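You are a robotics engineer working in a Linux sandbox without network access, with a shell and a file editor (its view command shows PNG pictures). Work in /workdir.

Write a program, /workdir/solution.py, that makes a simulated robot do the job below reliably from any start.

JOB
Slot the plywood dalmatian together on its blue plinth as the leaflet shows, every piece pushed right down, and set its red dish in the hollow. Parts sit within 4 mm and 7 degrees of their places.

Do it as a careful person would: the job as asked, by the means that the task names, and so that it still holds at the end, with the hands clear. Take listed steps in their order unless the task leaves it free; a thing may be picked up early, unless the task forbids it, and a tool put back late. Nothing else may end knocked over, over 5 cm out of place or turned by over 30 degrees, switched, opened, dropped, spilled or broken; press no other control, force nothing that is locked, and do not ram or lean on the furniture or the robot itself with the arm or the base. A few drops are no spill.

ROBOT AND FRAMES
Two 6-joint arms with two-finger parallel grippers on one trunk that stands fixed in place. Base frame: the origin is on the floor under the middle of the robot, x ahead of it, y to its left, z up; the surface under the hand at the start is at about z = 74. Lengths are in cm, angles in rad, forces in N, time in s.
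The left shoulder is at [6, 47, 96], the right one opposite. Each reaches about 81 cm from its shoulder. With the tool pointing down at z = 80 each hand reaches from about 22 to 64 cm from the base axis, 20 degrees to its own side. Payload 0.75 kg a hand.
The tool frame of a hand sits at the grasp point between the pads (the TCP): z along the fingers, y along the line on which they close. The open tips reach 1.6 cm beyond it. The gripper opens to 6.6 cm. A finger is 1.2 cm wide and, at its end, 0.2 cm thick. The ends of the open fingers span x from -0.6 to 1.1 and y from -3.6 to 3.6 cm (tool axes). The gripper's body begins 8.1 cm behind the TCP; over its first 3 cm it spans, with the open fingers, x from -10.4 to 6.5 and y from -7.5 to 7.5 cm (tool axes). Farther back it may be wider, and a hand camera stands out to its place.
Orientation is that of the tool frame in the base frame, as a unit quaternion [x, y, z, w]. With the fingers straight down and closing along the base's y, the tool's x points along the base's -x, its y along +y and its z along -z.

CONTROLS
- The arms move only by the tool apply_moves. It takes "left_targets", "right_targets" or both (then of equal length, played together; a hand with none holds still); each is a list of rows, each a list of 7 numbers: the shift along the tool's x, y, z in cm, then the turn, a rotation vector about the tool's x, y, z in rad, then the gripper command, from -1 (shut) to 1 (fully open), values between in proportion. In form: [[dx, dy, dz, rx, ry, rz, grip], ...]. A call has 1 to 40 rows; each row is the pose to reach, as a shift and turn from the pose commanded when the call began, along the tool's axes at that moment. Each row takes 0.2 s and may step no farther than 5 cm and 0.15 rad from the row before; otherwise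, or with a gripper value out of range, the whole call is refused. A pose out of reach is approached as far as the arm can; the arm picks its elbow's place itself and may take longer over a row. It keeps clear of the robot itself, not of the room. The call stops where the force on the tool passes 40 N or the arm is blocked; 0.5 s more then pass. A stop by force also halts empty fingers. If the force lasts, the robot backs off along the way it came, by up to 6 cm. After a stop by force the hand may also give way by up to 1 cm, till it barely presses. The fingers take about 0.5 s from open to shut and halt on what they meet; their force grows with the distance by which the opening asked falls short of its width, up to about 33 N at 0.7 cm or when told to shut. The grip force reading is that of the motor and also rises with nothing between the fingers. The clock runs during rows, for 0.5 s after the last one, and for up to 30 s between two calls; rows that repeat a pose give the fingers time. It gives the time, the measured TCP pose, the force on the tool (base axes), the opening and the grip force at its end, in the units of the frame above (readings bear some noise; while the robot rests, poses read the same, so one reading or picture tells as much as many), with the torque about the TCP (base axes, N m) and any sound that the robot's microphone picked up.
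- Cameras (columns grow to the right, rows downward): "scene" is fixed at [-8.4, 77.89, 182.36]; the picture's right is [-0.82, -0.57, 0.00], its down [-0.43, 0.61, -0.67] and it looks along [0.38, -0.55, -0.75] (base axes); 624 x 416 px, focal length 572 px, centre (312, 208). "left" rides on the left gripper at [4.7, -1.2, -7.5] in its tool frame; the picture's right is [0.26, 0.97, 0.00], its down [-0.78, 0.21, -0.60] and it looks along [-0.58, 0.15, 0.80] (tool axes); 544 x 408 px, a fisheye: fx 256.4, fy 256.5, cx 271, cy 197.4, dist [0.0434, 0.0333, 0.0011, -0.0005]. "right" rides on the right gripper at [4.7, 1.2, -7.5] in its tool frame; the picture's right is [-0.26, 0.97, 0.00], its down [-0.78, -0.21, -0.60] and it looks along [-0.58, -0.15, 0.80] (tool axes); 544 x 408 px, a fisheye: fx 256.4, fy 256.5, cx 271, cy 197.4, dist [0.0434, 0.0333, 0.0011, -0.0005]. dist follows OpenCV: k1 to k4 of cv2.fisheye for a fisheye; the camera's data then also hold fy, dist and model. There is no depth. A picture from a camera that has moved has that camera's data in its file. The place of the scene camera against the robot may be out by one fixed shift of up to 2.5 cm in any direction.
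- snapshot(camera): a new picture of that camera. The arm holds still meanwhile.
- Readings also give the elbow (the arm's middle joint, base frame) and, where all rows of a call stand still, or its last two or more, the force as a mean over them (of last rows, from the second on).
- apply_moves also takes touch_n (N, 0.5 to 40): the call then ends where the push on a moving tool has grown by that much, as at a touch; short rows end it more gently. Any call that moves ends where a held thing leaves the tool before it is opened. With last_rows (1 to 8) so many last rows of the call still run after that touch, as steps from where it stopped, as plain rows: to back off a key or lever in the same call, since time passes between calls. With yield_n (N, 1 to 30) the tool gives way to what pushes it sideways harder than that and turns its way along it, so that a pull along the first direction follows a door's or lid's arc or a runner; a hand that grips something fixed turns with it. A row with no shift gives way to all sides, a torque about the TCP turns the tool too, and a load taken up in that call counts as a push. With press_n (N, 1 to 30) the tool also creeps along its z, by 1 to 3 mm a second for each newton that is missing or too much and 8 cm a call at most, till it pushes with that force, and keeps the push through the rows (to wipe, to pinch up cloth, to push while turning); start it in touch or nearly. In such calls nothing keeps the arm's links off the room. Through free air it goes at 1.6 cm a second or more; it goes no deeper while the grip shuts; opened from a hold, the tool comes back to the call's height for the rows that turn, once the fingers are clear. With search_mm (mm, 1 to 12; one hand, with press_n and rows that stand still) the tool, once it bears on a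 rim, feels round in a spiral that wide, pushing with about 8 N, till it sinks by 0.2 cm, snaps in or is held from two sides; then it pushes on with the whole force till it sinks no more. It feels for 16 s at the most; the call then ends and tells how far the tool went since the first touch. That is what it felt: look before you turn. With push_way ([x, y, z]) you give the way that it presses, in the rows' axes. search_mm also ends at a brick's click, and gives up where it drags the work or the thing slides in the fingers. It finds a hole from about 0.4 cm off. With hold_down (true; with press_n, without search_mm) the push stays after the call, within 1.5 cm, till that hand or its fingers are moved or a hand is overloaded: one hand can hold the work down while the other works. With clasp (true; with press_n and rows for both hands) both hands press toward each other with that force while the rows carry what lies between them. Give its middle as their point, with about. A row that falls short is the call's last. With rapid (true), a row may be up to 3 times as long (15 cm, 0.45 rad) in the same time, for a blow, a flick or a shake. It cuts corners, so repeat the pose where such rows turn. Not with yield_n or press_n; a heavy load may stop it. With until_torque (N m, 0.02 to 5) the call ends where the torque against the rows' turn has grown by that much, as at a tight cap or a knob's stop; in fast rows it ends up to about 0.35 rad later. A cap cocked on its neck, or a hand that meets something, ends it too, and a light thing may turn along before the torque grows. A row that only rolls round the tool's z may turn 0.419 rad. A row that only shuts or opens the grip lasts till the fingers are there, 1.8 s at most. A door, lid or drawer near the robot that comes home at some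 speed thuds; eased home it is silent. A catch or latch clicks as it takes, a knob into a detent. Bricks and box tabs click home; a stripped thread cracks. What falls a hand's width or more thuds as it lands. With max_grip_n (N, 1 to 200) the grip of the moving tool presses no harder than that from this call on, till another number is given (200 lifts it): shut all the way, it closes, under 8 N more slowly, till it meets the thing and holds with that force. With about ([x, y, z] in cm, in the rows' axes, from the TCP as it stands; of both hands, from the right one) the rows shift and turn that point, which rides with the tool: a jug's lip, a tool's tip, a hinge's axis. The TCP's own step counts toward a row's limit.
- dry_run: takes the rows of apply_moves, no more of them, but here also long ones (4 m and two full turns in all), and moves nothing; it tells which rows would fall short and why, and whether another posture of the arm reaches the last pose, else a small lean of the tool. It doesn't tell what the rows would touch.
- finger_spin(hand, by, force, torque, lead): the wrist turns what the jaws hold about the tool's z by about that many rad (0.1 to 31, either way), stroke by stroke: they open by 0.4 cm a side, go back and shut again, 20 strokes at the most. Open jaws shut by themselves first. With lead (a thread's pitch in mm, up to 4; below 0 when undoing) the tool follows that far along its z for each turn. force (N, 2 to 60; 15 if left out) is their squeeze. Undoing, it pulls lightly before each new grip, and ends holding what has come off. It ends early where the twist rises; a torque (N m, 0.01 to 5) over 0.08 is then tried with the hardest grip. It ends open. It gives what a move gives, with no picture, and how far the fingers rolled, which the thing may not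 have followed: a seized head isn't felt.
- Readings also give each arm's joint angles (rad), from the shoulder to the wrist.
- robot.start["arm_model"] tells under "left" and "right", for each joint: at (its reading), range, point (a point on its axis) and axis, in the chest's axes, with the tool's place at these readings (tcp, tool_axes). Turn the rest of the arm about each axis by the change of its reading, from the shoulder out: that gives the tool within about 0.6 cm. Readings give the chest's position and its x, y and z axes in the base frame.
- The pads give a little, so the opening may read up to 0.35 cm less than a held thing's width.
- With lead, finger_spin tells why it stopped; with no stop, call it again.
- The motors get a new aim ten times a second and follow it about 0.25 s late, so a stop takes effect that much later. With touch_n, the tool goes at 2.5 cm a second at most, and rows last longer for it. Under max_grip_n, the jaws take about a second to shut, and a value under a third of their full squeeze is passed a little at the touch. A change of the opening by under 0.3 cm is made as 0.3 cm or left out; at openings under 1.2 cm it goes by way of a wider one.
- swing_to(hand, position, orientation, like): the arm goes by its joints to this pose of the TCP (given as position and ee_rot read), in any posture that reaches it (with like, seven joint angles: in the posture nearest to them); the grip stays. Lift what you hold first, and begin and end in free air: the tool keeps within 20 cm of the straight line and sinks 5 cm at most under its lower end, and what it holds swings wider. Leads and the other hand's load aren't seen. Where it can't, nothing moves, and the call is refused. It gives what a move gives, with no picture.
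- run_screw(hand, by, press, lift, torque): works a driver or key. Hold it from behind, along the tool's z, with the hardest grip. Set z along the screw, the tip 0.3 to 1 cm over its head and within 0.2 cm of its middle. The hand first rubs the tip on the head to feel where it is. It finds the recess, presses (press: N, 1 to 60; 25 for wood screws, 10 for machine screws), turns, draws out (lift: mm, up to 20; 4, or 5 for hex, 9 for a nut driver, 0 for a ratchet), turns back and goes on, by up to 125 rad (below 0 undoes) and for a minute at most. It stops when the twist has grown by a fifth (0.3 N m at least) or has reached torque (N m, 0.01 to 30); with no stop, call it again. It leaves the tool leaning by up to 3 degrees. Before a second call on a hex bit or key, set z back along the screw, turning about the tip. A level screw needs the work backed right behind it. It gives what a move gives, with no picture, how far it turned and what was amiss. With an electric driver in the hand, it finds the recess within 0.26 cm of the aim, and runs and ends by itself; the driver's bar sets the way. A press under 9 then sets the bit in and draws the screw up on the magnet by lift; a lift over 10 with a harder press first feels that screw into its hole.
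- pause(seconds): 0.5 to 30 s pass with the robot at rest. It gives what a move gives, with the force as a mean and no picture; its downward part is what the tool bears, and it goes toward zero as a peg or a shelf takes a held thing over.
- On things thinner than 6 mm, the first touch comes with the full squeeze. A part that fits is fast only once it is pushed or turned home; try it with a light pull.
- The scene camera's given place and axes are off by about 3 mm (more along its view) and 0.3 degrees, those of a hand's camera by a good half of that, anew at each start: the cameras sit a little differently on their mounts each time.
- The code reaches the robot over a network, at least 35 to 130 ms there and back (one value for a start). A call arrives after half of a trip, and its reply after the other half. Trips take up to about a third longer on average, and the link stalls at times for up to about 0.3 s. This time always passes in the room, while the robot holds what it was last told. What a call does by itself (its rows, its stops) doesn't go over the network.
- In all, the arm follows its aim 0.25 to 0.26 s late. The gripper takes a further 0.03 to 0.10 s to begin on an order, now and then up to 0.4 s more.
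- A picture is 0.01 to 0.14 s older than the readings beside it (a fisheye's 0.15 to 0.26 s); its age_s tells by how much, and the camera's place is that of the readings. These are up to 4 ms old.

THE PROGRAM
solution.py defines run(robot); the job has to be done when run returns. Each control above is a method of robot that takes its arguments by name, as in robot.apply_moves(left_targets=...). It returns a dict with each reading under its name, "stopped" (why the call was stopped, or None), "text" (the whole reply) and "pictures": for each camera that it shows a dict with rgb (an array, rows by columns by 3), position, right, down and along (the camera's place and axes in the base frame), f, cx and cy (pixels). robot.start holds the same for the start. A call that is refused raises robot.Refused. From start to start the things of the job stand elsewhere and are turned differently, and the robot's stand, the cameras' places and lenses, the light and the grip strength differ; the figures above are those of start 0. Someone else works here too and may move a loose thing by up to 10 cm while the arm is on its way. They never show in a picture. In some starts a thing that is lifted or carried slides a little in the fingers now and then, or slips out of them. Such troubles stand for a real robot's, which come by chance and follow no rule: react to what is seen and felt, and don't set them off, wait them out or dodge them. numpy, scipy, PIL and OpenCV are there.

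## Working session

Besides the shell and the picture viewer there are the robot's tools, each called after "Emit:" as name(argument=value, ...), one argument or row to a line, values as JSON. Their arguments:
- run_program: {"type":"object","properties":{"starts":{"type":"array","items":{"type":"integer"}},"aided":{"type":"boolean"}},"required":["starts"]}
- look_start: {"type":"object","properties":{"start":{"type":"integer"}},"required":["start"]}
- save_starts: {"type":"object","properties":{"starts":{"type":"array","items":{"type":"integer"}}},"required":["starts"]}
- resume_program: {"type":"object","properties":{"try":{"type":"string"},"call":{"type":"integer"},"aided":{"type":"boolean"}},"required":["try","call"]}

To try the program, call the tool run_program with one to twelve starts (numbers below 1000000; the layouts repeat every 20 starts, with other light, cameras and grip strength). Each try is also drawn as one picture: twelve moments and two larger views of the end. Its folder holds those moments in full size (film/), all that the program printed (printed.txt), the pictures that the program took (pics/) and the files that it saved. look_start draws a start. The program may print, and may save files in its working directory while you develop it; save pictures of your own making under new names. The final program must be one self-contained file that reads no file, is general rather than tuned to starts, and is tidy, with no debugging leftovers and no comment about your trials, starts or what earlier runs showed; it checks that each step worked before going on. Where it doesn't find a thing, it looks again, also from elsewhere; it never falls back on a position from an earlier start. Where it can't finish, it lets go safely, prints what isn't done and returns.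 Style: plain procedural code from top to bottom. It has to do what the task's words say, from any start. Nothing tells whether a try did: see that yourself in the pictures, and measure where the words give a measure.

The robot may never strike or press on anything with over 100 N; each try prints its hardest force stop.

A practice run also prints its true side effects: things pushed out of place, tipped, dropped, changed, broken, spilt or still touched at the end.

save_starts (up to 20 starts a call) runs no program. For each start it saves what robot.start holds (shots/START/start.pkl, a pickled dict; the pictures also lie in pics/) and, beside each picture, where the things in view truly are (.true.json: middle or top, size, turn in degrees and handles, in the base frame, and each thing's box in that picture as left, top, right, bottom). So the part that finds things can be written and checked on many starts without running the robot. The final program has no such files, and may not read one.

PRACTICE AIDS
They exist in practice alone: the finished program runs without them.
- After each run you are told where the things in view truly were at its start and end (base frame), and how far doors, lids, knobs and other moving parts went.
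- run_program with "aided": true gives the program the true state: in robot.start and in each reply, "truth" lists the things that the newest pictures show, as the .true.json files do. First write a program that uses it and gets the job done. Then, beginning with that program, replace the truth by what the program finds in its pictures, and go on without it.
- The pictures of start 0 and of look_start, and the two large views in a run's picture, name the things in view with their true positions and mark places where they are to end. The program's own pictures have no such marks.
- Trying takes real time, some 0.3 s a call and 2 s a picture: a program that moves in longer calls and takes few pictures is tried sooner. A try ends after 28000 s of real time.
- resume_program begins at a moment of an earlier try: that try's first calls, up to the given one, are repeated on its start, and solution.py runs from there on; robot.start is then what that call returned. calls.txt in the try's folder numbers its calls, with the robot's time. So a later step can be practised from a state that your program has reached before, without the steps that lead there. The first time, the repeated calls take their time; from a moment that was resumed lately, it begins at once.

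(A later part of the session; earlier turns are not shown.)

```bash
cd /workdir; ls; ls dev; wc -l dev/*.py; cat dev/mk.sh; cat dev/p0_head.py dev/p1_vision.py dev/p2_arm.py
```

```text
__pycache__
dev
pics
runs
shots
solution.py
start0
base0.py
feas.py
feas2.py
kin.py
lib.py
mk.sh
off.py
p0_head.py
p1_vision.py
p2_arm.py
p3_parts.py
p4_motion.py
p5_world.py
p6_plan.py
p8_build.py
t1.py
t2.py
t3.py
t4.py
tbase.py
tlog.py
view.py
   88 dev/base0.py
   51 dev/feas.py
   13 dev/feas2.py
   12 dev/kin.py
   52 dev/lib.py
   15 dev/off.py
    9 dev/p0_head.py
  339 dev/p1_vision.py
   50 dev/p2_arm.py
  153 dev/p3_parts.py
   85 dev/p4_motion.py
  220 dev/p5_world.py
  173 dev/p6_plan.py
  111 dev/p8_build.py
   64 dev/t1.py
   26 dev/t2.py
   10 dev/t3.py
   12 dev/t4.py
   31 dev/tbase.py
   36 dev/tlog.py
   21 dev/view.py
 1571 total
cd /workdir/dev; cat p0_head.py p1_vision.py p2_arm.py p3_parts.py p4_motion.py p5_world.py p6_plan.py $(ls p7_*.py 2>/dev/null) p8_build.py tlog.py $1 > ../solution.py; python3 -m py_compile ../solution.py
import cv2
import numpy as np
from scipy.spatial.transform import Rotation as Rot

TABLE_Z = 74.0
PIXEL = 0.0
EDGE_NOISE = 1.2
HANDS = ('left', 'right')

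# ---------------------------------------------------------------- geometry

def turn(axis, degrees):
    return Rot.from_euler(axis, degrees, degrees=True).as_matrix()


def pose(position=(0, 0, 0), rotation=np.eye(3)):
    T = np.eye(4)
    T[:3, :3], T[:3, 3] = rotation, position
    return T


def inv(T):
    return pose(-T[:3, :3].T @ T[:3, 3], T[:3, :3].T)


def apply(T, points):
    return np.asarray(points, float) @ T[:3, :3].T + T[:3, 3]


def nudge(d):
    """The pose of a shift d[:3] and a rotation vector d[3:]."""
    return pose(d[:3], Rot.from_rotvec(d[3:]).as_matrix())


def gap(A, B):
    """Shift and rotation vector from pose A to pose B, in A's axes."""
    D = inv(A) @ B
    return np.r_[D[:3, 3], Rot.from_matrix(D[:3, :3]).as_rotvec()]


def unit(v):
    return v / np.maximum(np.linalg.norm(v, axis=-1, keepdims=True), 1e-9)


def spread(cm, degrees):
    return np.r_[np.ones(3) * cm, np.radians(np.ones(3) * degrees)]


# ---------------------------------------------------------------- shapes

COLOURS = {
    'unknown': (90, 90, 90), 'mat': (68, 112, 95), 'blue': (90, 145, 215), 'blue side': (42, 85, 135),
    'blue slot': (30, 50, 85), 'hollow': (70, 115, 175), 'wood': (200, 148, 88), 'wood side': (125, 85, 45),
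    'wood slot': (60, 42, 28), 'white': (160, 155, 150), 'cut': (72, 52, 42), 'spot': (38, 36, 36),
    'red': (125, 34, 32), 'stud': (150, 105, 35), 'black': (38, 34, 34), 'tan': (120, 92, 50),
    'dish rim': (170, 55, 52), 'dish': (105, 28, 28)}
LABEL = {name: k for k, name in enumerate(COLOURS)}
LOG_COLOURS = np.log(np.array(list(COLOURS.values())) + 25.0)


def circle(u, v, radius, n=20):
    a = np.arange(n) * 2 * np.pi / n
    return np.c_[u + radius * np.cos(a), v + radius * np.sin(a)]


def rectangle(u, v, width, height):
    return np.array([(-1, -1), (1, -1), (1, 1), (-1, 1)]) * (width / 2, height / 2) + (u, v)


def along_outline(outline, step):
    """Points spaced along a closed outline, with its direction at each."""
    points, ways = [], []
    for a, b in zip(outline, np.roll(outline, -1, 0)):
        n = max(1, round(np.linalg.norm(b - a) / step))
        points += [a + (b - a) * (k + 0.5) / n for k in range(n)]
        ways += [unit(b - a)] * n
    return np.array(points), np.array(ways)


def make_shape(outline, thick, face, side, marks=(), step=0.15):
    """A slab: an outline in (u, v), thick along w, with coloured marks on its faces."""
    outline = np.array(outline, float)
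    low, high = outline.min(0), outline.max(0)
    cell = 0.02
    chart = np.zeros(np.ceil((high - low)[::-1] / cell).astype(int) + 2, np.uint8)
    points, ways = [], []
    for line, label, pitch in [(outline, face, step)] + [(m, name, min(step, 0.2)) for m, name in marks]:
        inside = chart > 0
        cv2.fillPoly(chart, [np.round((line - low) / cell * 8).astype(np.int32)], LABEL[label], shift=3)
        if line is not outline:
            chart[~inside] = 0
        p, t = along_outline(line, pitch)
        for w in (thick / 2, -thick / 2):
            points.append(np.c_[p, np.full(len(p), w)])
            ways.append(np.c_[t, np.zeros(len(p))])
    if len(outline) == 4:
        points.append([(u, v, w * thick) for u, v in outline for w in np.linspace(-0.35, 0.35, 5)])
        ways.append([(0, 0, 1)] * 20)
    return {'outline': outline, 'low': np.r_[low, -thick / 2], 'high': np.r_[high, thick / 2], 'cell': cell,
            'chart': chart, 'side': LABEL[side], 'points': np.concatenate(points), 'ways': np.concatenate(ways)}


def cast(origin, rays, bodies):
    """Distance, colour label and body number of what each ray meets first."""
    far = np.full(len(rays), 500.0)
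    label = np.zeros(len(rays), int)
    owner = np.full(len(rays), -1)
    t = (TABLE_Z - origin[2]) / np.minimum(rays[:, 2], -1e-6)
    far[t < far], label[t < 500] = t[t < far], LABEL['mat']
    for number, (shape, T) in enumerate(bodies):
        o, d = apply(inv(T), origin), rays @ T[:3, :3]
        d = np.where(np.abs(d) < 1e-9, 1e-9, d)
        a, b = (shape['low'] - o) / d, (shape['high'] - o) / d
        first, last = np.minimum(a, b), np.maximum(a, b)
        k = np.nonzero((first.max(1) < last.min(1)) & (last.min(1) > 0) & (first.max(1) < far))[0]
        if not len(k):
            continue
        d, t0, t1 = d[k], first[k, 2], last[k, 2]
        cell = np.round((o[:2] + t0[:, None] * d[:, :2] - shape['low'][:2]) / shape['cell'])
        within = (cell >= 0).all(1) & (cell < shape['chart'].shape[::-1]).all(1) & (t0 > 0)
        cell = np.where(within[:, None], cell, 0).astype(int)
        met = np.where(within, shape['chart'][cell[:, 1], cell[:, 0]], 0)
        t = np.where(met > 0, t0, np.inf)
        m = np.nonzero(met == 0)[0]
        if len(m):
            start = shape['outline'] - o[:2]
            edge = np.roll(start, -1, 0) - start
            cross = d[m, :1] * edge[:, 1] - d[m, 1:2] * edge[:, 0] + 1e-12
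            s = (start[:, 0] * edge[:, 1] - start[:, 1] * edge[:, 0]) / cross
            f = (start[:, 0] * d[m, 1:2] - start[:, 1] * d[m, :1]) / cross
            good = (f >= 0) & (f <= 1) & (s > np.maximum(t0[m, None], 0)) & (s < t1[m, None])
            t[m], met[m] = np.where(good, s, np.inf).min(1), shape['side']
        nearer = t < far[k]
        k = k[nearer]
        far[k], label[k], owner[k] = t[nearer], met[nearer], number
    return far, label, owner


# ---------------------------------------------------------------- cameras

def to_pixels(lens, X):
    """Pixels of points given in the camera's axes."""
    r = np.maximum(np.hypot(X[..., 0], X[..., 1]), 1e-9)
    t = np.arctan2(r, X[..., 2])
    if 'dist' in lens:
        k, t2 = lens['dist'], np.minimum(t * t, 2.5)
        scale = t * (1 + t2 * (k[0] + t2 * (k[1] + t2 * (k[2] + t2 * k[3])))) / r
    else:
        scale = np.tan(np.minimum(t, 1.5)) / r
    return np.stack([lens['cx'] + PIXEL + lens['f'] * scale * X[..., 0],
                     lens['cy'] + PIXEL + lens.get('fy', lens['f']) * scale * X[..., 1]], -1)


def to_rays(lens, pixels):
    """Unit rays in the camera's axes through these pixels."""
    q = (pixels - (lens['cx'] + PIXEL, lens['cy'] + PIXEL)) / (lens['f'], lens.get('fy', lens['f']))
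    r = np.maximum(np.linalg.norm(q, axis=-1), 1e-9)
    t = np.arctan(r)
    if 'dist' in lens:
        k = lens['dist']
        grid = np.linspace(0, 1.5, 600)
        t = np.interp(r, grid * (1 + grid ** 2 * (k[0] + grid ** 2 * (k[1] + grid ** 2 * (k[2] + grid ** 2 * k[3])))), grid)
    return np.concatenate([q * (np.sin(t) / r)[..., None], np.cos(t)[..., None]], -1)


def camera_pose(picture):
    axes = np.array([picture['right'], picture['down'], picture['along']], float).T
    return pose(picture['position'], Rot.from_matrix(axes).as_matrix())


FINGER_HULLS = [
    np.array([(0.85, 0, 1.7), (0.85, 0.2, 1.7), (0.05, 0, 1.7), (0.05, 0.2, 1.7), (2.1, 0.2, -3.5), (2.1, 2.0, -3.5),
              (-2.7, 0.4, -5.5), (-2.7, 2.5, -5.5)]),
    np.array([(x, y, z) for x, z in [(2.6, -5.7), (2.75, -4.7), (2.2, -3.75), (1.2, -3.4), (-2.7, -5.5), (-2.7, -8)]
              for y in (0.2, 2.7)] + [(1.6, 0.2, -8), (1.6, 3.6, -8)])]


def free_pixels(picture, mount=None, opening=0.0):
    """Where the picture shows the room: not its rim, nor the hand's own fingers."""
    rows, columns = picture['rgb'].shape[:2]
    free = np.zeros((rows, columns), np.uint8)
    free[4:-4, 4:-4] = 1
    if mount is not None:
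        v, u = np.mgrid[:rows, :columns]
        free[(np.hypot(u - picture['cx'], v - picture['cy']) > 288) | (v > 375)] = 0
        fingers = np.zeros_like(free)
        for side in (-1, 1):
            for hull in FINGER_HULLS:
                P = apply(inv(mount), hull * (1, side, 1) + (0, side * opening / 2, 0))
                P = ((P[:, None] + P[None]) / 2).reshape(-1, 3)
                cv2.fillConvexPoly(fingers, cv2.convexHull(to_pixels(picture, P).astype(np.int32)), 1)
        free[cv2.dilate(fingers, np.ones((11, 11), np.uint8)) > 0] = 0
    return free > 0


# ---------------------------------------------------------------- fitting shapes to a picture

def read_at(image, pixels):
    p = pixels.astype(np.float32)
    return cv2.remap(image, p[..., 0], p[..., 1], cv2.INTER_LINEAR, borderMode=cv2.BORDER_REPLICATE)


def seen_edges(view, camera, bodies, wanted):
    """The edge points of the wanted bodies that the camera should see, with the step in colour across each."""
    lens, back = view['picture'], inv(camera)
    local = np.concatenate([bodies[k][0]['points'] for k in wanted])
    way = np.concatenate([bodies[k][0]['ways'] @ bodies[k][1][:3, :3].T for k in wanted])
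    world = np.concatenate([apply(bodies[k][1], bodies[k][0]['points']) for k in wanted])
    owner = np.concatenate([np.full(len(bodies[k][0]['points']), k) for k in wanted])
    pixel = to_pixels(lens, apply(back, world))
    tangent = (to_pixels(lens, apply(back, world + 0.01 * way)) - pixel) * 100
    at = np.clip(np.round(pixel).astype(int), 0, np.array(view['free'].shape[::-1]) - 1)
    k = np.nonzero(view['free'][at[:, 1], at[:, 0]])[0]
    sight = world[k] - camera[:3, 3]
    k = k[cast(camera[:3, 3], unit(sight), bodies)[0] > np.linalg.norm(sight, axis=1) - 0.06]
    heading = (np.arctan2(tangent[k, 1], tangent[k, 0]) // 0.8).astype(int) + 4
    k = k[np.unique(((at[k, 0] // 2) * 1000 + at[k, 1] // 2) * 10 + heading, return_index=True)[1]]
    normal = unit(tangent[k])[:, ::-1] * (1, -1)
    across = pixel[k, None] + normal[:, None] * np.array([-1.3, 1.3])[:, None]
    rays = to_rays(lens, across.reshape(-1, 2)) @ camera[:3, :3].T
    label = cast(camera[:3, 3], rays, bodies)[1].reshape(-1, 2)
    step = LOG_COLOURS[label[:, 1]] - LOG_COLOURS[label[:, 0]]
    good = (np.linalg.norm(step, axis=1) > 0.3) & (label > 0).all(1)
    k = k[good]
    return {'local': local[k], 'owner': owner[k], 'normal': normal[good], 'step': step[good], 'label': label[good]}


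def edge_motion(view, camera, bodies, edges, loose):
    """Pixels of the edge points, and how they move as the camera and each loose body are nudged."""
    X = np.zeros((len(edges['owner']), 3))
    J = np.zeros((len(X), 3, 6 + 6 * len(loose)))
    for k in np.unique(edges['owner']):
        m = edges['owner'] == k
        X[m] = apply(inv(camera) @ bodies[k][1], edges['local'][m])
    for column, (frame, members) in enumerate([(view['pivot'], None)] + loose):
        m = np.ones(len(X), bool) if members is None else np.isin(edges['owner'], members)
        F = frame if members is None else inv(camera) @ frame
        block = np.zeros((m.sum(), 3, 6))
        block[:, :, :3] = F[:3, :3]
        block[:, :, 3:] = np.cross(F[:3, :3].T[None], (X[m] - F[:3, 3])[:, None]).transpose(0, 2, 1)
        J[m, :, 6 * column:6 * column + 6] = -block if members is None else block
    pixel = to_pixels(view['picture'], X)
    D = np.stack([(to_pixels(view['picture'], X + 1e-3 * e) - pixel) * 1e3 for e in np.eye(3)], -1)
    return pixel, D @ J


def match_edges(view, pixel, edges, reach):
    """How far along its normal each edge point finds its edge in the picture, and how clear that edge is."""
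    s = np.arange(-np.ceil(reach) - 2, np.ceil(reach) + 2.1, 0.5)
    normal = edges['normal']
    line = pixel[:, None] + normal[:, None] * s[:, None]
    side = normal[:, None, ::-1] * (0.8, -0.8)
    profile = (read_at(view['log'], line + side) + read_at(view['log'], line - side)) / 2
    change = profile[:, 4:] - profile[:, :-4]
    s = s[2:-2]
    response = np.einsum('nsc,nc->ns', change, unit(edges['step']))
    response *= np.clip(response / (np.linalg.norm(change, axis=2) + 1e-6), 0, 1) ** 2
    response *= read_at(view['free'].astype(np.float32), line[:, 2:-2]) > 0.5
    peak = (response[:, 1:-1] >= response[:, :-2]) & (response[:, 1:-1] > response[:, 2:])
    expected = 0.4 * np.linalg.norm(edges['step'], axis=1)[:, None]
    score = peak * np.tanh(response[:, 1:-1] / expected) * np.exp(-0.5 * (s[1:-1] / (0.8 * reach)) ** 2)
    k, n = score.argmax(1) + 1, np.arange(len(pixel))
    a, b, c = response[n, k - 1], response[n, k], response[n, k + 1]
    shift = s[k] + 0.25 * np.clip((a - c) / np.minimum(a - 2 * b + c, -1e-6), -1, 1)
    clear = np.clip((b - 0.06) / np.minimum(expected[:, 0], 0.25), 0, 1) * (score.max(1) > 0)
    return shift, clear


def coarse_search(view, pixel, motion, edges, sigma):
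    """The nudge within about sigma that lays the edge points best on edges of the picture."""
    rng = np.random.default_rng(0)
    k = rng.permutation(len(pixel))[:350]
    pixel, motion = pixel[k], motion[k]
    template = (edges['normal'][k, :, None] * unit(edges['step'][k])[:, None]).reshape(-1, 6).astype(np.float32)
    size = np.linalg.norm(edges['step'][k], axis=1)
    mean, root = np.zeros(len(sigma)), np.diag(sigma)
    rows, columns = view['free'].shape
    for _ in range(9):
        wobble = np.sqrt(np.mean(np.sum((motion @ root) ** 2, axis=(1, 2))))
        if wobble < 1.2:
            break
        blur = float(np.clip(wobble / 5, 1.0, 5.0))
        soft = cv2.GaussianBlur(view['log'], (0, 0), blur)
        slope = np.concatenate([np.gradient(soft, axis=1), np.gradient(soft, axis=0)], 2) * (2.5 * blur + 1)
        slope *= view['free'][..., None]
        tries = mean + rng.standard_normal((1200, len(sigma))) @ root.T
        at = np.round(pixel + np.einsum('nij,kj->kni', motion, tries)).astype(int)
        found = slope[np.clip(at[..., 1], 0, rows - 1), np.clip(at[..., 0], 0, columns - 1)]
        score = np.tanh(np.einsum('knc,nc->kn', found, template) / (0.7 * size)).mean(1)
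        score -= 0.002 * ((tries / sigma) ** 2).sum(1)
        best = tries[np.argsort(-score)[:30]]
        mean = best[:10].mean(0)
        root = np.linalg.cholesky(0.8 * np.cov(best.T) + 0.15 * root @ root.T)
    return mean


def fit(view, camera, camera_sigma, bodies, wanted, loose=(), search=True):
    """Moves the camera and the loose groups of bodies until the wanted bodies' edges lie on the picture's.

    bodies: (shape, pose) pairs. loose: (frame, body numbers, sigma) for each group that may be off as one.
    Gives the camera, the bodies, each body's count of edge points and of those found, and the remaining doubt.
    """
    sigma = np.concatenate([camera_sigma] + [group[2] for group in loose]) + 1e-6
    x = np.zeros(len(sigma))

    def placed():
        moved, frames = list(bodies), []
        for n, (frame, members, _) in reversed(list(enumerate(loose))):
            shift = frame @ nudge(x[6 * n + 6:6 * n + 12]) @ inv(frame)
            frames = [(shift @ f if set(m) <= set(members) else f, m) for f, m in frames]
            frames.insert(0, (shift @ frame, members))
            for k in members:
                moved[k] = (moved[k][0], shift @ moved[k][1])
        return camera @ view['pivot'] @ nudge(x[:6]) @ inv(view['pivot']), moved, frames

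    result = {'camera': camera, 'frames': [group[0] for group in loose], 'bodies': list(bodies),
              'doubt': np.diag(sigma ** 2), 'hits': np.zeros(len(bodies)), 'count': np.zeros(len(bodies))}
    for stage, reach in enumerate([0] * search + [6, 4, 3, 2.5, 2, 2, 1.5, 1.5]):
        now, moved, frames = placed()
        if stage in (0, 1, 3, 6):
            edges = seen_edges(view, now, moved, wanted)
        if len(edges['owner']) < 12:
            return result
        pixel, motion = edge_motion(view, now, moved, edges, frames)
        if reach == 0:
            x += coarse_search(view, pixel, motion, edges, sigma)
            continue
        shift, clear = match_edges(view, pixel, edges, reach)
        A = np.einsum('ni,nij->nj', edges['normal'], motion)
        step = np.zeros(len(x))
        for _ in range(4):
            weight = clear / (1 + ((shift - A @ step) / (0.25 * reach)) ** 2) ** 2 / EDGE_NOISE ** 2
            H = A.T @ (A * weight[:, None]) + np.diag(sigma ** -2)
            step = np.linalg.solve(H, A.T @ (weight * shift) - x / sigma ** 2)
        x += step
    now, moved, frames = placed()
    hit = (clear > 0.3) & (np.abs(shift - A @ step) < 1.1)
    count = np.bincount(edges['owner'], minlength=len(bodies))
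    result.update(camera=now, frames=[f for f, _ in frames], bodies=moved, count=count, edges=edges, hit=hit,
                  hits=np.bincount(edges['owner'], hit, len(bodies)),
                  doubt=np.linalg.inv(H), pixel=pixel, rest=shift - A @ step)
    return result


def make_view(picture, mount=None, opening=0.0):
    smooth = cv2.GaussianBlur(picture['rgb'].astype(np.float32), (0, 0), 0.5)
    return {'picture': picture, 'log': np.log(smooth + 25), 'free': free_pixels(picture, mount, opening),
            'pivot': np.eye(4) if mount is None else inv(mount)}


# ---------------------------------------------------------------- arm kinematics

SHOULDER = {'left': np.array([6.0, 47.0, 96.0]), 'right': np.array([6.0, -47.0, 96.0])}
SENSE = {'left': -1.0, 'right': 1.0}
UPPER_ARM = np.array([5.95, 0.0, 30.0])
FOREARM = 30.0
HAND = 19.98
DOWN = np.diag([-1.0, 1.0, -1.0])


def chain(hand, q):
    """The tool's pose at these six joint angles, with each joint's point and axis."""
    R, p = np.eye(3), SHOULDER[hand]
    points, axes = [], []
    for angle, axis, link in zip(q, 'zyyzyz', [0, UPPER_ARM, (0, 0, FOREARM), 0, 0, (0, 0, HAND)]):
        way = np.array([0.0, 1.0, 0.0]) if axis == 'y' else np.array([0.0, 0.0, SENSE[hand]])
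        points.append(p)
        axes.append(R @ way)
        R = R @ Rot.from_rotvec(way * angle).as_matrix()
        p = p + R @ (np.zeros(3) + link)
    return pose(p, R), np.array(points), np.array(axes)


def stretch(hand, T):
    """Distance from the shoulder to the wrist."""
    return np.linalg.norm(T[:3, 3] - HAND * T[:3, 2] - SHOULDER[hand])


def joints_for(hand, T):
    """Joint angles with the elbow up; a pose too far off gives those of the straight arm."""
    w = T[:3, 3] - HAND * T[:3, 2] - SHOULDER[hand]
    upper, offset = np.linalg.norm(UPPER_ARM), np.arctan2(UPPER_ARM[0], UPPER_ARM[2])
    bend = np.arccos(np.clip((w @ w - upper ** 2 - FOREARM ** 2) / (2 * upper * FOREARM), -1, 1))
    swing = np.arctan2(w[1], w[0])
    lift = np.arctan2(np.hypot(w[0], w[1]), w[2]) - np.arctan2(FOREARM * np.sin(bend), upper + FOREARM * np.cos(bend))
    M = Rot.from_euler('ZY', [swing, lift + bend]).as_matrix().T @ T[:3, :3]
    s = SENSE[hand]
    return np.array([s * swing, lift - offset, bend + offset, s * np.arctan2(M[1, 2], M[0, 2]),
                     np.arccos(np.clip(M[2, 2], -1, 1)), s * np.arctan2(M[2, 1], -M[2, 0])])


def leaning(position, bearing, tilt):
    """A tool pose that points down, with the camera toward the bearing and the wrist tilted that way (degrees)."""
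    return pose(position, turn('z', bearing - 180) @ turn('y', -tilt) @ DOWN)


def bearing_of(way):
    return np.degrees(np.arctan2(way[1], way[0]))
```

```bash
cd /workdir; cat dev/p3_parts.py dev/p4_motion.py dev/p5_world.py
```

```text
# ---------------------------------------------------------------- the kit

def pairs(text):
    return [tuple(float(x) for x in pair.split(',')) for pair in text.split()]


def mirrored(text):
    """A symmetric outline from its right half."""
    half = pairs(text)
    return half + [(-u, v) for u, v in reversed(half) if u > 0]


def slot(u, mouth, floor):
    """A chamfered slot in an outline that runs anticlockwise."""
    s = np.sign(floor - mouth)
    return [(u - 0.36 * s, mouth), (u - 0.215 * s, mouth + 0.28 * s), (u - 0.215 * s, floor),
            (u + 0.215 * s, floor), (u + 0.215 * s, mouth + 0.28 * s), (u + 0.36 * s, mouth)]


def spots(text, colour='spot'):
    """Ellipses, each given by its middle, its two radii and the angle of the first."""
    return [(circle(0, 0, 1) * (a, b) @ turn('z', angle)[:2, :2].T + (u, v), colour)
            for u, v, a, b, angle in pairs(text)]


def plywood(outline, face='white', marks=()):
    return make_shape(outline, 0.4, face, 'cut', marks)


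SHAPES = {
    'front legs': plywood(mirrored(
        '.95,6.75 1.12,6.65 1.2,6.45 1.2,2.25 .96,1.97 .9,1.83 .9,1.15 1.25,1.15 1.25,.31 1.45,0 2.44,0 2.65,.31 '
        '2.65,1.15 3,1.15 3,1.75 2.86,2.04 2.6,2.28 2.6,7.5 2.7,8 2.7,9.62 2.64,10 2.37,10.5 1.96,10.81 1.41,10.95 '
        '.36,10.95 .215,10.67 .215,9.15'),
        marks=spots('1.9,3.57,.28,.34,166 -1.89,5.15,.33,.39,12 1.69,7.75,.33,.39,122 -1.5,9.13,.42,.49,105')),
    'hind legs': plywood(mirrored(
        '.41,6.75 .61,6.56 .77,5.94 1.06,5.38 1.34,5.09 1.7,4.78 1.7,2.3 1.4,2.01 1.3,1.85 1.3,1.15 1.7,1.15 1.7,.31 '
        '1.9,0 2.9,0 3.1,.31 3.1,1.15 3.5,1.15 3.5,1.74 3.42,1.97 3.28,2.11 2.9,2.3 2.9,5.63 3.06,6.07 3.22,6.73 '
        '3.29,7.57 3.23,8.38 3.02,9.14 2.71,9.73 2.21,10.19 2.09,10.47 1.95,10.66 1.66,10.87 1.31,10.95 .36,10.95 '
        '.215,10.67 .215,9.15'),
        marks=spots('-2.29,3.75,.29,.34,101 2,6.75,.42,.49,9 -2,8.13,.5,.59,170 1.4,9.54,.33,.39,51')),
    'backbone': plywood(
        pairs('-11,6.4 -10.62,2.37 -9.45,0') + slot(-6, 0, 2) + slot(7.2, 0, 2) + pairs('10.8,0 10.98,2.85 10.78,3')
        + slot(9.4, 3, 1.6) + pairs('7.87,3 7.6,3.9 7.4,4')
        + [p for u in (5, 2.8, 0.6, -1.6, -3.8) for p in slot(u, 4, 2)] + pairs('-5.8,4 -6.54,6.2 -6.7,6.4')
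        + slot(-8.4, 6.4, 5),
        marks=spots('-.54,1,.41,.49,63 3.86,1,.41,.49,175 8.35,1.22,.33,.38,129 -4.92,1.2,.41,.49,131 '
                    '-9.21,2,.5,.59,42 1.66,2.6,.33,.39,29 -2.73,2.8,.33,.39,99 6.06,2.82,.33,.39,138 '
                    '-7.42,4.4,.41,.49,97')),
    'large rib': plywood(mirrored(
        '.215,3 .215,.28 .36,0 1.19,0 1.63,.07 2.05,.24 2.35,.46 2.69,.9 2.86,1.35 2.9,1.66 2.9,4.2 2.86,4.63 '
        '2.68,5.14 2.4,5.49 2.05,5.77 1.61,5.95 1.21,6'),
        marks=spots('-1.49,1.61,.33,.39,106 1.8,2.41,.5,.59,144 -.2,4,.25,.29,45 -1.7,4.2,.55,.64,58 1.2,5,.38,.44,7')),
    'small rib': plywood(mirrored(
        '.215,1.8 .215,.28 .36,0 1.2,.02 1.56,.15 1.74,.29 1.99,.62 2.1,1 2.1,3.3 2.04,3.68 1.81,4.06 1.46,4.31 '
        '1.15,4.4'),
        marks=spots('-1.2,1.41,.37,.44,175 1.09,3.01,.46,.54,164 -.8,3.6,.25,.29,89')),
    'collar': plywood(mirrored(
        '.215,1.2 .215,.28 .36,0 1.2,0 1.78,.17 2,.4 2.17,.72 2.3,1.2 2.3,3.93 2.15,4.49 1.98,4.75 1.71,4.96 1.3,5.1 '
        '.36,5.1 .215,4.82 .215,3.9'), 'red', spots('1.4,2.58,.3,.3,0 -1.4,2.58,.3,.3,0', 'stud')),
    'rump': plywood(mirrored(
        '.215,1.8 .215,.28 .36,0 1.72,0 2.19,.16 2.46,.42 2.59,.74 2.59,2.47 2.47,2.94 1.56,5.08 1.34,5.33 1.07,5.46 '
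        '.73,5.5 .36,5.5 .215,5.22 .215,4.4'),
        marks=spots('1.59,1.02,.29,.34,99 -1.4,2.01,.5,.59,128 1.19,3.21,.33,.39,6')),
    'tail': plywood(
        pairs('-1.55,.15 -1.43,0') + slot(-0.47, 0, 1.25)
        + pairs('.95,0 1.09,.1 1.09,2 1.33,2.73 1.48,3.27 1.55,3.98 1.54,4.44 1.39,5.19 1.17,5.69 .77,6.38 .45,6.6 '
                '.24,6.59 .06,6.48 .02,6.27 .33,5.73 .52,5.25 .59,4.68 .5,3.98 .39,3.6 .15,3.1 -.31,2.5 -.63,2.2 '
                '-.93,2.01 -1.49,1.96 -1.55,1.78'),
        marks=spots('.63,3,.34,.4,73 1.04,4.58,.26,.3,166 .45,6.15,.42,.42,0')),
    'head': plywood(
        pairs('-3.83,4.43 -3.9,4.06 -3.89,3.27 -3.77,2.92 -3.51,2.66 -3.28,2.56 -2.9,2.53 -.95,2.53 -.62,2.32 -.49,2 '
              '-.49,0') + slot(1.92, 0, 1.4)
        + pairs('3.52,0 3.52,3.11 3.59,3.41 3.79,3.77 3.9,4.48 3.78,5.11 3.42,5.74 2.88,6.21 2.18,6.52')
        + slot(1.53, 6.58, 5) + pairs('.5,6.51 -.2,6.2 -.66,5.83 -1.12,5.14 -1.31,4.94 -1.51,4.85')
        + slot(-2.27, 4.84, 4.34) + pairs('-3.21,4.84 -3.46,4.78 -3.69,4.62'),
        marks=spots('1.01,1.64,.42,.5,20 -.88,3.34,.21,.25,120 2.92,3.63,.42,.5,97 -3.6,4.26,.45,.5,153 .03,5.03,.32,.32,0')),
    'bone': plywood(mirrored(
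        '.215,1.4 .215,1 .36,.75 1.6,.75 1.65,.3 1.9,.06 2.25,0 2.6,.1 2.9,.4 3,.78 2.9,1.15 2.7,1.45 2.9,1.75 3,2.12 '
        '2.9,2.5 2.6,2.8 2.25,2.9 1.9,2.84 1.65,2.6 1.6,2.15'), 'tan'),
    'ears': plywood(mirrored(
        '.215,1.95 .215,1.07 .36,.8 1.26,.8 1.4,.67 1.68,.26 2,.02 2.6,0 2.79,.11 3,.43 3.13,.87 3.19,1.43 3.13,2.11 '
        '2.98,2.77 2.65,3.49 2.35,3.85 2.06,4.06 1.7,4.1 1.43,4.04 1.14,4.1'), 'black'),
    'dish': make_shape(circle(0, 0, 2.15, 32), 2.4, 'dish rim', 'dish', [(circle(0, 0, 1.85, 32), 'dish')], 0.3),
    'plinth': make_shape(
        rectangle(0, 0, 30, 13), 2.8, 'blue', 'blue side',
        [(rectangle(u, side * v, 0.68, 1.68), 'blue slot') for u, v in ((-6.4, 1.95), (6.8, 2.4)) for side in (1, -1)]
        + [(circle(-11.17, -3.29, 2.35, 32), 'hollow')], 0.3),
    'rack': make_shape(rectangle(0, 0, 24, 21), 2.4, 'wood', 'wood side', step=0.3)}

UPRIGHT = turn('x', 90)

# Each rack's pieces, with their places (u, v) on it.
RACKS = {
    'left rack': {'hind legs': (-7.2, 8.25), 'front legs': (1.0, 8.25), 'rump': (8.2, 8.25),
                  'large rib a': (-7.15, 0.75), 'small rib a': (0.85, 0.75), 'large rib b': (8.1, 0.75),
                  'ears': (-7.2, -6.75), 'large rib c': (1.05, -6.75), 'small rib b': (8.2, -6.75)},
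    'right rack': {'backbone': (0.0, 8.25), 'head': (-6.2, 0.75), 'tail': (2.2, 0.75), 'collar': (8.45, 0.75),
                   'bone': (-6.25, -6.75), 'dish': (5.0, -5.8)}}


def kind_of(name):
    return name[:-2] if 'rib' in name else name.split()[-1] if 'rack' in name else name


def racked(rack, name):
    """A piece's pose on its rack."""
    u, v = RACKS[rack][name]
    return pose((u, v, 1.2)) if name == 'dish' else pose((u, v, 0), UPRIGHT)


# The leaflet's steps. For each piece: its place (u, z) on the plinth, the pieces it slots into, and how far
# above its place it first meets them.
STEPS = {
    'dish': (-11.17, 2.05, (), 0.55),
    'front legs': (-6.4, 0.25, (), 1.15),
    'hind legs': (6.8, 0.25, (), 1.15),
    'backbone': (-0.4, 7.4, ('front legs', 'hind legs'), 3.8),
    'large rib a': (-4.2, 6.4, ('backbone',), 5.0),
    'large rib b': (-2.0, 6.4, ('backbone',), 5.0),
    'large rib c': (0.2, 6.4, ('backbone',), 5.0),
    'small rib a': (2.4, 7.6, ('backbone',), 3.8),
    'small rib b': (4.6, 7.6, ('backbone',), 3.8),
    'collar': (-8.8, 11.2, ('backbone',), 2.6),
    'rump': (9.0, 7.2, ('backbone',), 3.2),
    'tail': (9.47, 10.35, ('rump',), 2.35),
    'head': (-10.72, 13.7, ('collar',), 2.6),
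    'bone': (-12.99, 16.64, ('head',), 1.15),
    'ears': (-9.19, 16.75, ('head',), 2.73)}
LENGTHWISE = ('backbone', 'tail', 'head')
HOLLOW_V = -3.29

# Where the fingertips go on each kind of piece: (u, v, the way along u that the wrist leans).
GRIPS = {
    'front legs': [(0.3, 8.0, 1)], 'hind legs': [(0.3, 8.0, 1)], 'large rib': [(1.2, 4.0, 1)],
    'small rib': [(1.1, 2.7, 1)], 'collar': [(0.7, 3.2, 1)], 'rump': [(0.5, 3.8, 1)], 'ears': [(1.2, 2.2, 1)],
    'bone': [(2.0, 1.6, 1)], 'head': [(0.3, 4.0, -1), (2.2, 4.0, 1)], 'tail': [(1.2, 3.3, -1), (0.5, 3.3, 1)],
    'backbone': [(0.2, 1.9, -1), (-2.0, 1.9, -1), (-6.9, 4.4, -1), (-1.2, 1.9, 1), (3.2, 1.9, 1), (5.5, 1.9, 1)]}
FINGERTIP = np.array([0.45, 0.0, 1.65])


def seated(name, way=1):
    """A piece's pose on the plinth; a piece that stands across the dog may face either way."""
    u, z = STEPS[name][:2]
    if name == 'dish':
        return pose((u, HOLLOW_V, z), turn('z', way))
    return pose((u, 0, z), UPRIGHT if name in LENGTHWISE else turn('z', 90 * way) @ UPRIGHT)


def hand_for(name):
    return 'left' if name in RACKS['left rack'] else 'right'


# ---------------------------------------------------------------- moving the soft arms

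ARMS = {}
FULL_OPENING = 6.6
FRICTION_LAG = np.array([5, 12, 8, 2, 3, 2]) * 1e-3


def note_readings(reply):
    for hand in HANDS:
        arm = ARMS[hand]
        arm['read'] = pose(reply[hand + '_position'], Rot.from_quat(reply[hand + '_ee_rot']).as_matrix())
        arm['q'] = joints_for(hand, arm['read'])
        arm['opening'] = reply[hand + '_gripper_width']


def start_arms(start):
    """Each joint rests off its command by a sag, and by a lag against the way it moved: 'trail' learns both."""
    for hand in HANDS:
        ARMS[hand] = {'grip': FULL_OPENING, 'trail': np.c_[np.zeros(6), FRICTION_LAG], 'residue': np.eye(4),
                      'trail doubt': np.tile(np.diag([8e-3, 3e-3]) ** 2, (6, 1, 1)), 'way': np.zeros(6)}
    note_readings(start)
    for hand, arm in ARMS.items():
        arm['command'] = arm['q'].copy()
        arm['mount'] = inv(arm['read']) @ camera_pose(start['pictures'][hand])


def learn_trail(arm, moved, travel):
    arm['trail doubt'] += np.diag([1e-2, 4e-3]) ** 2 * min(travel, 0.5) + np.diag([5e-4, 2e-4]) ** 2
    for j in np.nonzero(moved)[0]:
        h, P = np.array([1, -arm['way'][j]]), arm['trail doubt'][j]
        gain = P @ h / (h @ P @ h + 2e-3 ** 2)
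        arm['trail'][j] += gain * (arm['q'][j] - arm['command'][j] - h @ arm['trail'][j])
        P -= np.outer(gain, h @ P)
    arm['trail'][:, 1] = np.clip(arm['trail'][:, 1], 0.3 * FRICTION_LAG, 2.5 * FRICTION_LAG)


def send(robot, hand, commands, **options):
    """Plays these joint commands, split into rows that are short enough. Tells whether they ran to their end."""
    arm = ARMS[hand]
    rows = [arm['command']]
    for q in commands:
        d = gap(chain(hand, rows[-1])[0], chain(hand, q)[0])
        n = int(max(np.linalg.norm(d[:3]) / 4, np.linalg.norm(d[3:]) / 0.12)) + 1
        rows += list(np.linspace(rows[-1], q, n + 1)[1:])
    grip = float(np.clip(2 * arm['grip'] / FULL_OPENING - 1, -1, 1))
    for first in range(1, len(rows), 40):
        base = chain(hand, arm['command'])[0]
        targets = [gap(base, chain(hand, q)[0]).tolist() + [grip] for q in rows[first:first + 40]]
        reply = robot.apply_moves(**{hand + '_targets': targets}, **options)
        note_readings(reply)
        arm['command'] = rows[first:first + 40][-1]
        if reply['stopped'] or 'as far as' in reply['text']:
            arm['command'] = arm['q'] - arm['trail'][:, 0]
            arm['trail doubt'][:, 0, 0] += 8e-3 ** 2
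            return False
    return True


def follow(robot, hand, path, free=True, **options):
    """Moves the joints through these readings, leading each joint by its sag and lag."""
    arm = ARMS[hand]
    sag, lag = arm['trail'].T
    begin = last = arm['q']
    commands, slid = [arm['command']], np.zeros(6)
    for q in path:
        moves = np.abs(q - last) > 1.2e-3
        way = np.where(moves, np.sign(q - last), arm['way'])
        lead = np.where(moves, way * lag - sag, commands[-1] - last)
        if (way != arm['way']).any():
            commands.append(np.where(way != arm['way'], last + lead, commands[-1]))
        slid = np.where(way == arm['way'], slid, 0) + moves * np.abs(q - last)
        last, arm['way'] = np.where(moves, q, last), way
        commands.append(np.where(moves, q + lead, commands[-1]))
    arrived = send(robot, hand, commands[1:] + commands[-1:], **options)
    if arrived and free:
        slid = np.minimum(slid, np.abs(arm['q'] - begin) + 0.02 * (len(path) > 1))
        learn_trail(arm, slid > 3e-3, np.abs(arm['q'] - begin)[:3].sum())
    return arrived


def set_grip(robot, hand, opening, **options):
    ARMS[hand]['grip'] = opening
    send(robot, hand, [ARMS[hand]['command']], **options)


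# ---------------------------------------------------------------- where things are

# One Kalman filter holds each arm's joint and tool offsets and each board's x, y and yaw.
BLOCK = {'left': np.arange(0, 12), 'right': np.arange(12, 24), 'plinth': np.arange(24, 27),
         'left rack': np.arange(27, 30), 'right rack': np.arange(30, 33)}
BOARDS = ('plinth', 'left rack', 'right rack')
ARM_SIGMA = np.r_[0.02, 0.025, 0.035, 0.05, 0.05, 0.04, spread(0.4, 0.6)]
MODEL_NOISE = spread(0.07, 0.15)
WORLD = {}
PIECES = {}


def start_world():
    WORLD.update(x=np.zeros(33), P=np.diag(np.r_[ARM_SIGMA, ARM_SIGMA, np.ones(9)] ** 2), known=set(), mat=[])
    PIECES.clear()
    PIECES.update({name: {'on': rack, 'pose': racked(rack, name)} for rack in RACKS for name in RACKS[rack]})
    for hand in HANDS:
        q = joints_for(hand, leaning((40, -15 * SENSE[hand], 85), 180, 0))
        update_world(lambda x: (true_tool(hand, q, x) - chain(hand, q)[0])[:3, 3], BLOCK[hand], np.eye(3) * 0.7 ** 2)


def true_tool(hand, q, x=None):
    offsets = (WORLD['x'] if x is None else x)[BLOCK[hand]]
    return chain(hand, q + offsets[:6])[0] @ nudge(offsets[6:])


def tool_now(hand):
    """The tool's true pose, including what the last picture showed beyond the model."""
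    return true_tool(hand, ARMS[hand]['q']) @ ARMS[hand]['residue']


def joints_to(hand, T):
    """The joint readings at which the tool truly has this pose."""
    offsets = WORLD['x'][BLOCK[hand]]
    return joints_for(hand, T @ inv(nudge(offsets[6:]) @ ARMS[hand]['residue'])) - offsets[:6]


def flat_pose(board, x, y, yaw):
    return pose((x, y, TABLE_Z + SHAPES[kind_of(board)]['high'][2]), turn('z', np.degrees(yaw)))


def board_pose(board, x=None):
    return flat_pose(board, *(WORLD['x'] if x is None else x)[BLOCK[board]])


def pose_of(name):
    if name in BOARDS:
        return board_pose(name)
    on = PIECES[name]['on']
    return (tool_now(on) if on in HANDS else board_pose(on)) @ PIECES[name]['pose']


def pieces_on(holder):
    return [name for name, piece in PIECES.items() if piece['on'] == holder]


def things(boards=BOARDS, hands=()):
    """The names of these boards and of the pieces on them and in these hands."""
    return ([name for board in boards if board in WORLD['known'] for name in [board] + pieces_on(board)]
            + [name for hand in hands for name in pieces_on(hand)])


def bodies_of(names):
    return [(SHAPES[kind_of(name)], pose_of(name)) for name in names]


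def slopes(function, x, columns):
    J = np.zeros((len(function(x)), len(x)))
    J[:, columns] = np.array([function(x + 1e-5 * np.eye(len(x))[k]) - function(x) for k in columns]).T / 1e-5
    return J


def update_world(misfit, columns, noise):
    """An iterated Kalman update toward misfit(x) = 0. Gives how surprising the measurement was."""
    prior, P = WORLD['x'], WORLD['P']
    x = prior
    for _ in range(3):
        J = slopes(misfit, x, columns)
        S = J @ P @ J.T + noise
        news = -misfit(x) - J @ (prior - x)
        gain = P @ J.T @ np.linalg.inv(S)
        x, before = prior + gain @ news, x
        if np.abs(x - before).max() < 2e-3:
            break
    WORLD.update(x=x, P=P - gain @ S @ gain.T)
    return news @ np.linalg.solve(S, news)


def loosen(board, cm, degrees, at=None):
    """Adds doubt to a board's pose, and sets it if it is given."""
    k = BLOCK[board]
    WORLD['P'][k, k] += np.array([cm, cm, np.radians(degrees)]) ** 2
    if at is not None:
        WORLD['x'][k] = at


def take_view(robot, hand):
    arm = ARMS[hand]
    picture = robot.snapshot(camera=hand)['pictures'][hand]
    arm['read'] = camera_pose(picture) @ inv(arm['mount'])
    arm['q'] = joints_for(hand, arm['read'])
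    return dict(make_view(picture, arm['mount'], arm['opening']), hand=hand, q=arm['q'])


def camera_now(hand):
    return tool_now(hand) @ ARMS[hand]['mount']


def share_found(result, members):
    return result['hits'][members].sum() / max(result['count'][members].sum(), 25)


def register(view, board, slack=None, camera=None):
    """Fits a board with its pieces to a view and learns from it. Gives the fit, or None if they aren't there.

    slack: for some pieces, how far each may be off its pose on the board; the fit then gives these poses too.
    """
    hand, slack = view['hand'], slack or {}
    names = things(hands=[hand])
    wanted = [names.index(name) for name in things([board])]
    columns = np.r_[BLOCK[hand], BLOCK[board]]

    def tool_on_board(x):
        return inv(board_pose(board, x)) @ true_tool(hand, view['q'], x)

    expected = tool_on_board(WORLD['x'])
    J = slopes(lambda x: gap(expected, tool_on_board(x)), WORLD['x'], columns)
    sigma = 1.5 * np.sqrt(np.diag(J @ WORLD['P'] @ J.T)) + spread(0.2, 0.6)
    bodies = bodies_of(names)
    loose = [(bodies[names.index(name)][1], [names.index(name)], s) for name, s in slack.items()]
    first = camera_now(hand) if camera is None else camera
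    for search in (False, True) if camera is not None or sigma[:3].max() < 0.5 else (True,):
        result = fit(view, first, sigma, bodies, wanted, loose, search)
        if share_found(result, wanted) > 0.62 and result['hits'].sum() > 40:
            break
    else:
        return None
    seen = inv(board_pose(board)) @ result['camera'] @ inv(ARMS[hand]['mount'])
    result['poses'] = {name: inv(board_pose(board)) @ result['bodies'][names.index(name)][1] for name in slack}
    result['found'] = {name: share_found(result, [k]) for k, name in enumerate(names)}
    result['surprise'] = update_world(lambda x: gap(seen, tool_on_board(x)), columns,
                                      result['doubt'][:6, :6] + np.diag(MODEL_NOISE ** 2))
    ARMS[hand]['residue'] = inv(tool_on_board(WORLD['x'])) @ seen
    return result


# ---------------------------------------------------------------- finding the boards

MAP_X, MAP_Y = np.arange(5, 90, 0.5), np.arange(-70, 70, 0.5)


def colour_masks(rgb):
    """Blue, wood and mat pixels, after taking out the colour cast that the mat shows."""
    log = np.log(cv2.GaussianBlur(rgb.astype(np.float32), (0, 0), 1.2) + 8)
    warm, cool = log[..., 0] - log[..., 1], log[..., 2] - log[..., 1]
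    mat = (warm < -0.17) & (cool < 0.08)
    if mat.sum() > 3000:
        warm = warm - np.clip(np.median(warm[mat]) + 0.4, -0.1, 0.1)
        cool = cool - np.clip(np.median(cool[mat]) + 0.15, -0.1, 0.1)
    return {'plinth': (cool - warm > 0.4) & (cool > 0.13), 'rack': (warm > 0.1) & (warm < 0.6) & (cool < -0.22),
            'mat': (warm < -0.2) & (cool < 0.05)}


def from_above(view, camera, image, z):
    """An image of the view laid on the level z; not a number where the view doesn't show it."""
    x, y = np.meshgrid(MAP_X, MAP_Y, indexing='ij')
    pixels = to_pixels(view['picture'], apply(inv(camera), np.stack([x, y, np.full_like(x, z)], -1)))
    return np.where(read_at(view['free'].astype(np.float32), pixels) > 0.9,
                    read_at(image.astype(np.float32), pixels), np.nan)


def likely_places(view, board):
    """Poses (x, y, yaw) of the board at the patch of its colour and size, each way round."""
    kind = kind_of(board)
    masks = colour_masks(view['picture']['rgb'])
    other = masks['mat'] | masks['rack' if kind == 'plinth' else 'plinth']
    evidence = from_above(view, camera_now(view['hand']), masks[kind] * 1.2 - other * 0.8 - 0.2, TABLE_Z + 2)
    evidence = np.nan_to_num(evidence).astype(np.float32)
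    if kind == 'rack':
        evidence[:, MAP_Y * SENSE[board.split()[0]] > 12] = 0
    half = SHAPES[kind]['high'][:2]
    offsets = np.stack(np.mgrid[-42:43, -42:43], -1) * 0.5
    best = (0.35 * 16 * half.prod(), None)
    for yaw in np.arange(0, 180, 3):
        beyond = (np.abs(offsets @ turn('z', yaw)[:2, :2]) - half).max(-1)
        score = (cv2.filter2D(evidence, -1, (beyond < 0).astype(np.float32))
                 - cv2.filter2D(np.maximum(evidence, 0), -1, ((beyond > 0.8) & (beyond < 3)).astype(np.float32)))
        i, j = np.unravel_index(score.argmax(), score.shape)
        best = max(best, (score[i, j], (MAP_X[i], MAP_Y[j], yaw)), key=lambda item: item[0])
    if best[1] is None:
        return []
    x, y, yaw = best[1]
    return [(x, y, np.radians(yaw + extra)) for extra in np.arange(0, 360, 180 if kind == 'plinth' else 90)]


def detect(view, board):
    """Looks for a board anywhere in the view. Tells whether it was found beyond doubt."""
    camera, tries = camera_now(view['hand']), []
    for place in likely_places(view, board):
        T = flat_pose(board, *place)
        bodies = [(SHAPES[kind_of(board)], T)]
        bodies += [(SHAPES[kind_of(name)], T @ PIECES[name]['pose']) for name in pieces_on(board)]
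        result = fit(dict(view, pivot=inv(camera) @ T), camera, spread(1.2, 3.5), bodies, range(len(bodies)))
        tries.append((2 * result['hits'].sum() - result['count'].sum(), place, result))
    tries.sort(key=lambda item: -item[0])
    if not tries:
        return False
    score, place, result = tries[0]
    clear = score > tries[1][0] + 20 or (board != 'plinth' and not pieces_on(board))
    if not clear or score < 50 or np.trace(result['doubt'][:3, :3]) > 0.7 ** 2:
        return False
    before = WORLD['x'].copy(), WORLD['P'].copy(), set(WORLD['known'])
    loosen(board, 5, 12, place)
    WORLD['known'].add(board)
    if register(view, board, camera=result['camera']) is None:
        WORLD['x'], WORLD['P'], WORLD['known'] = before
        return False
    return True
```

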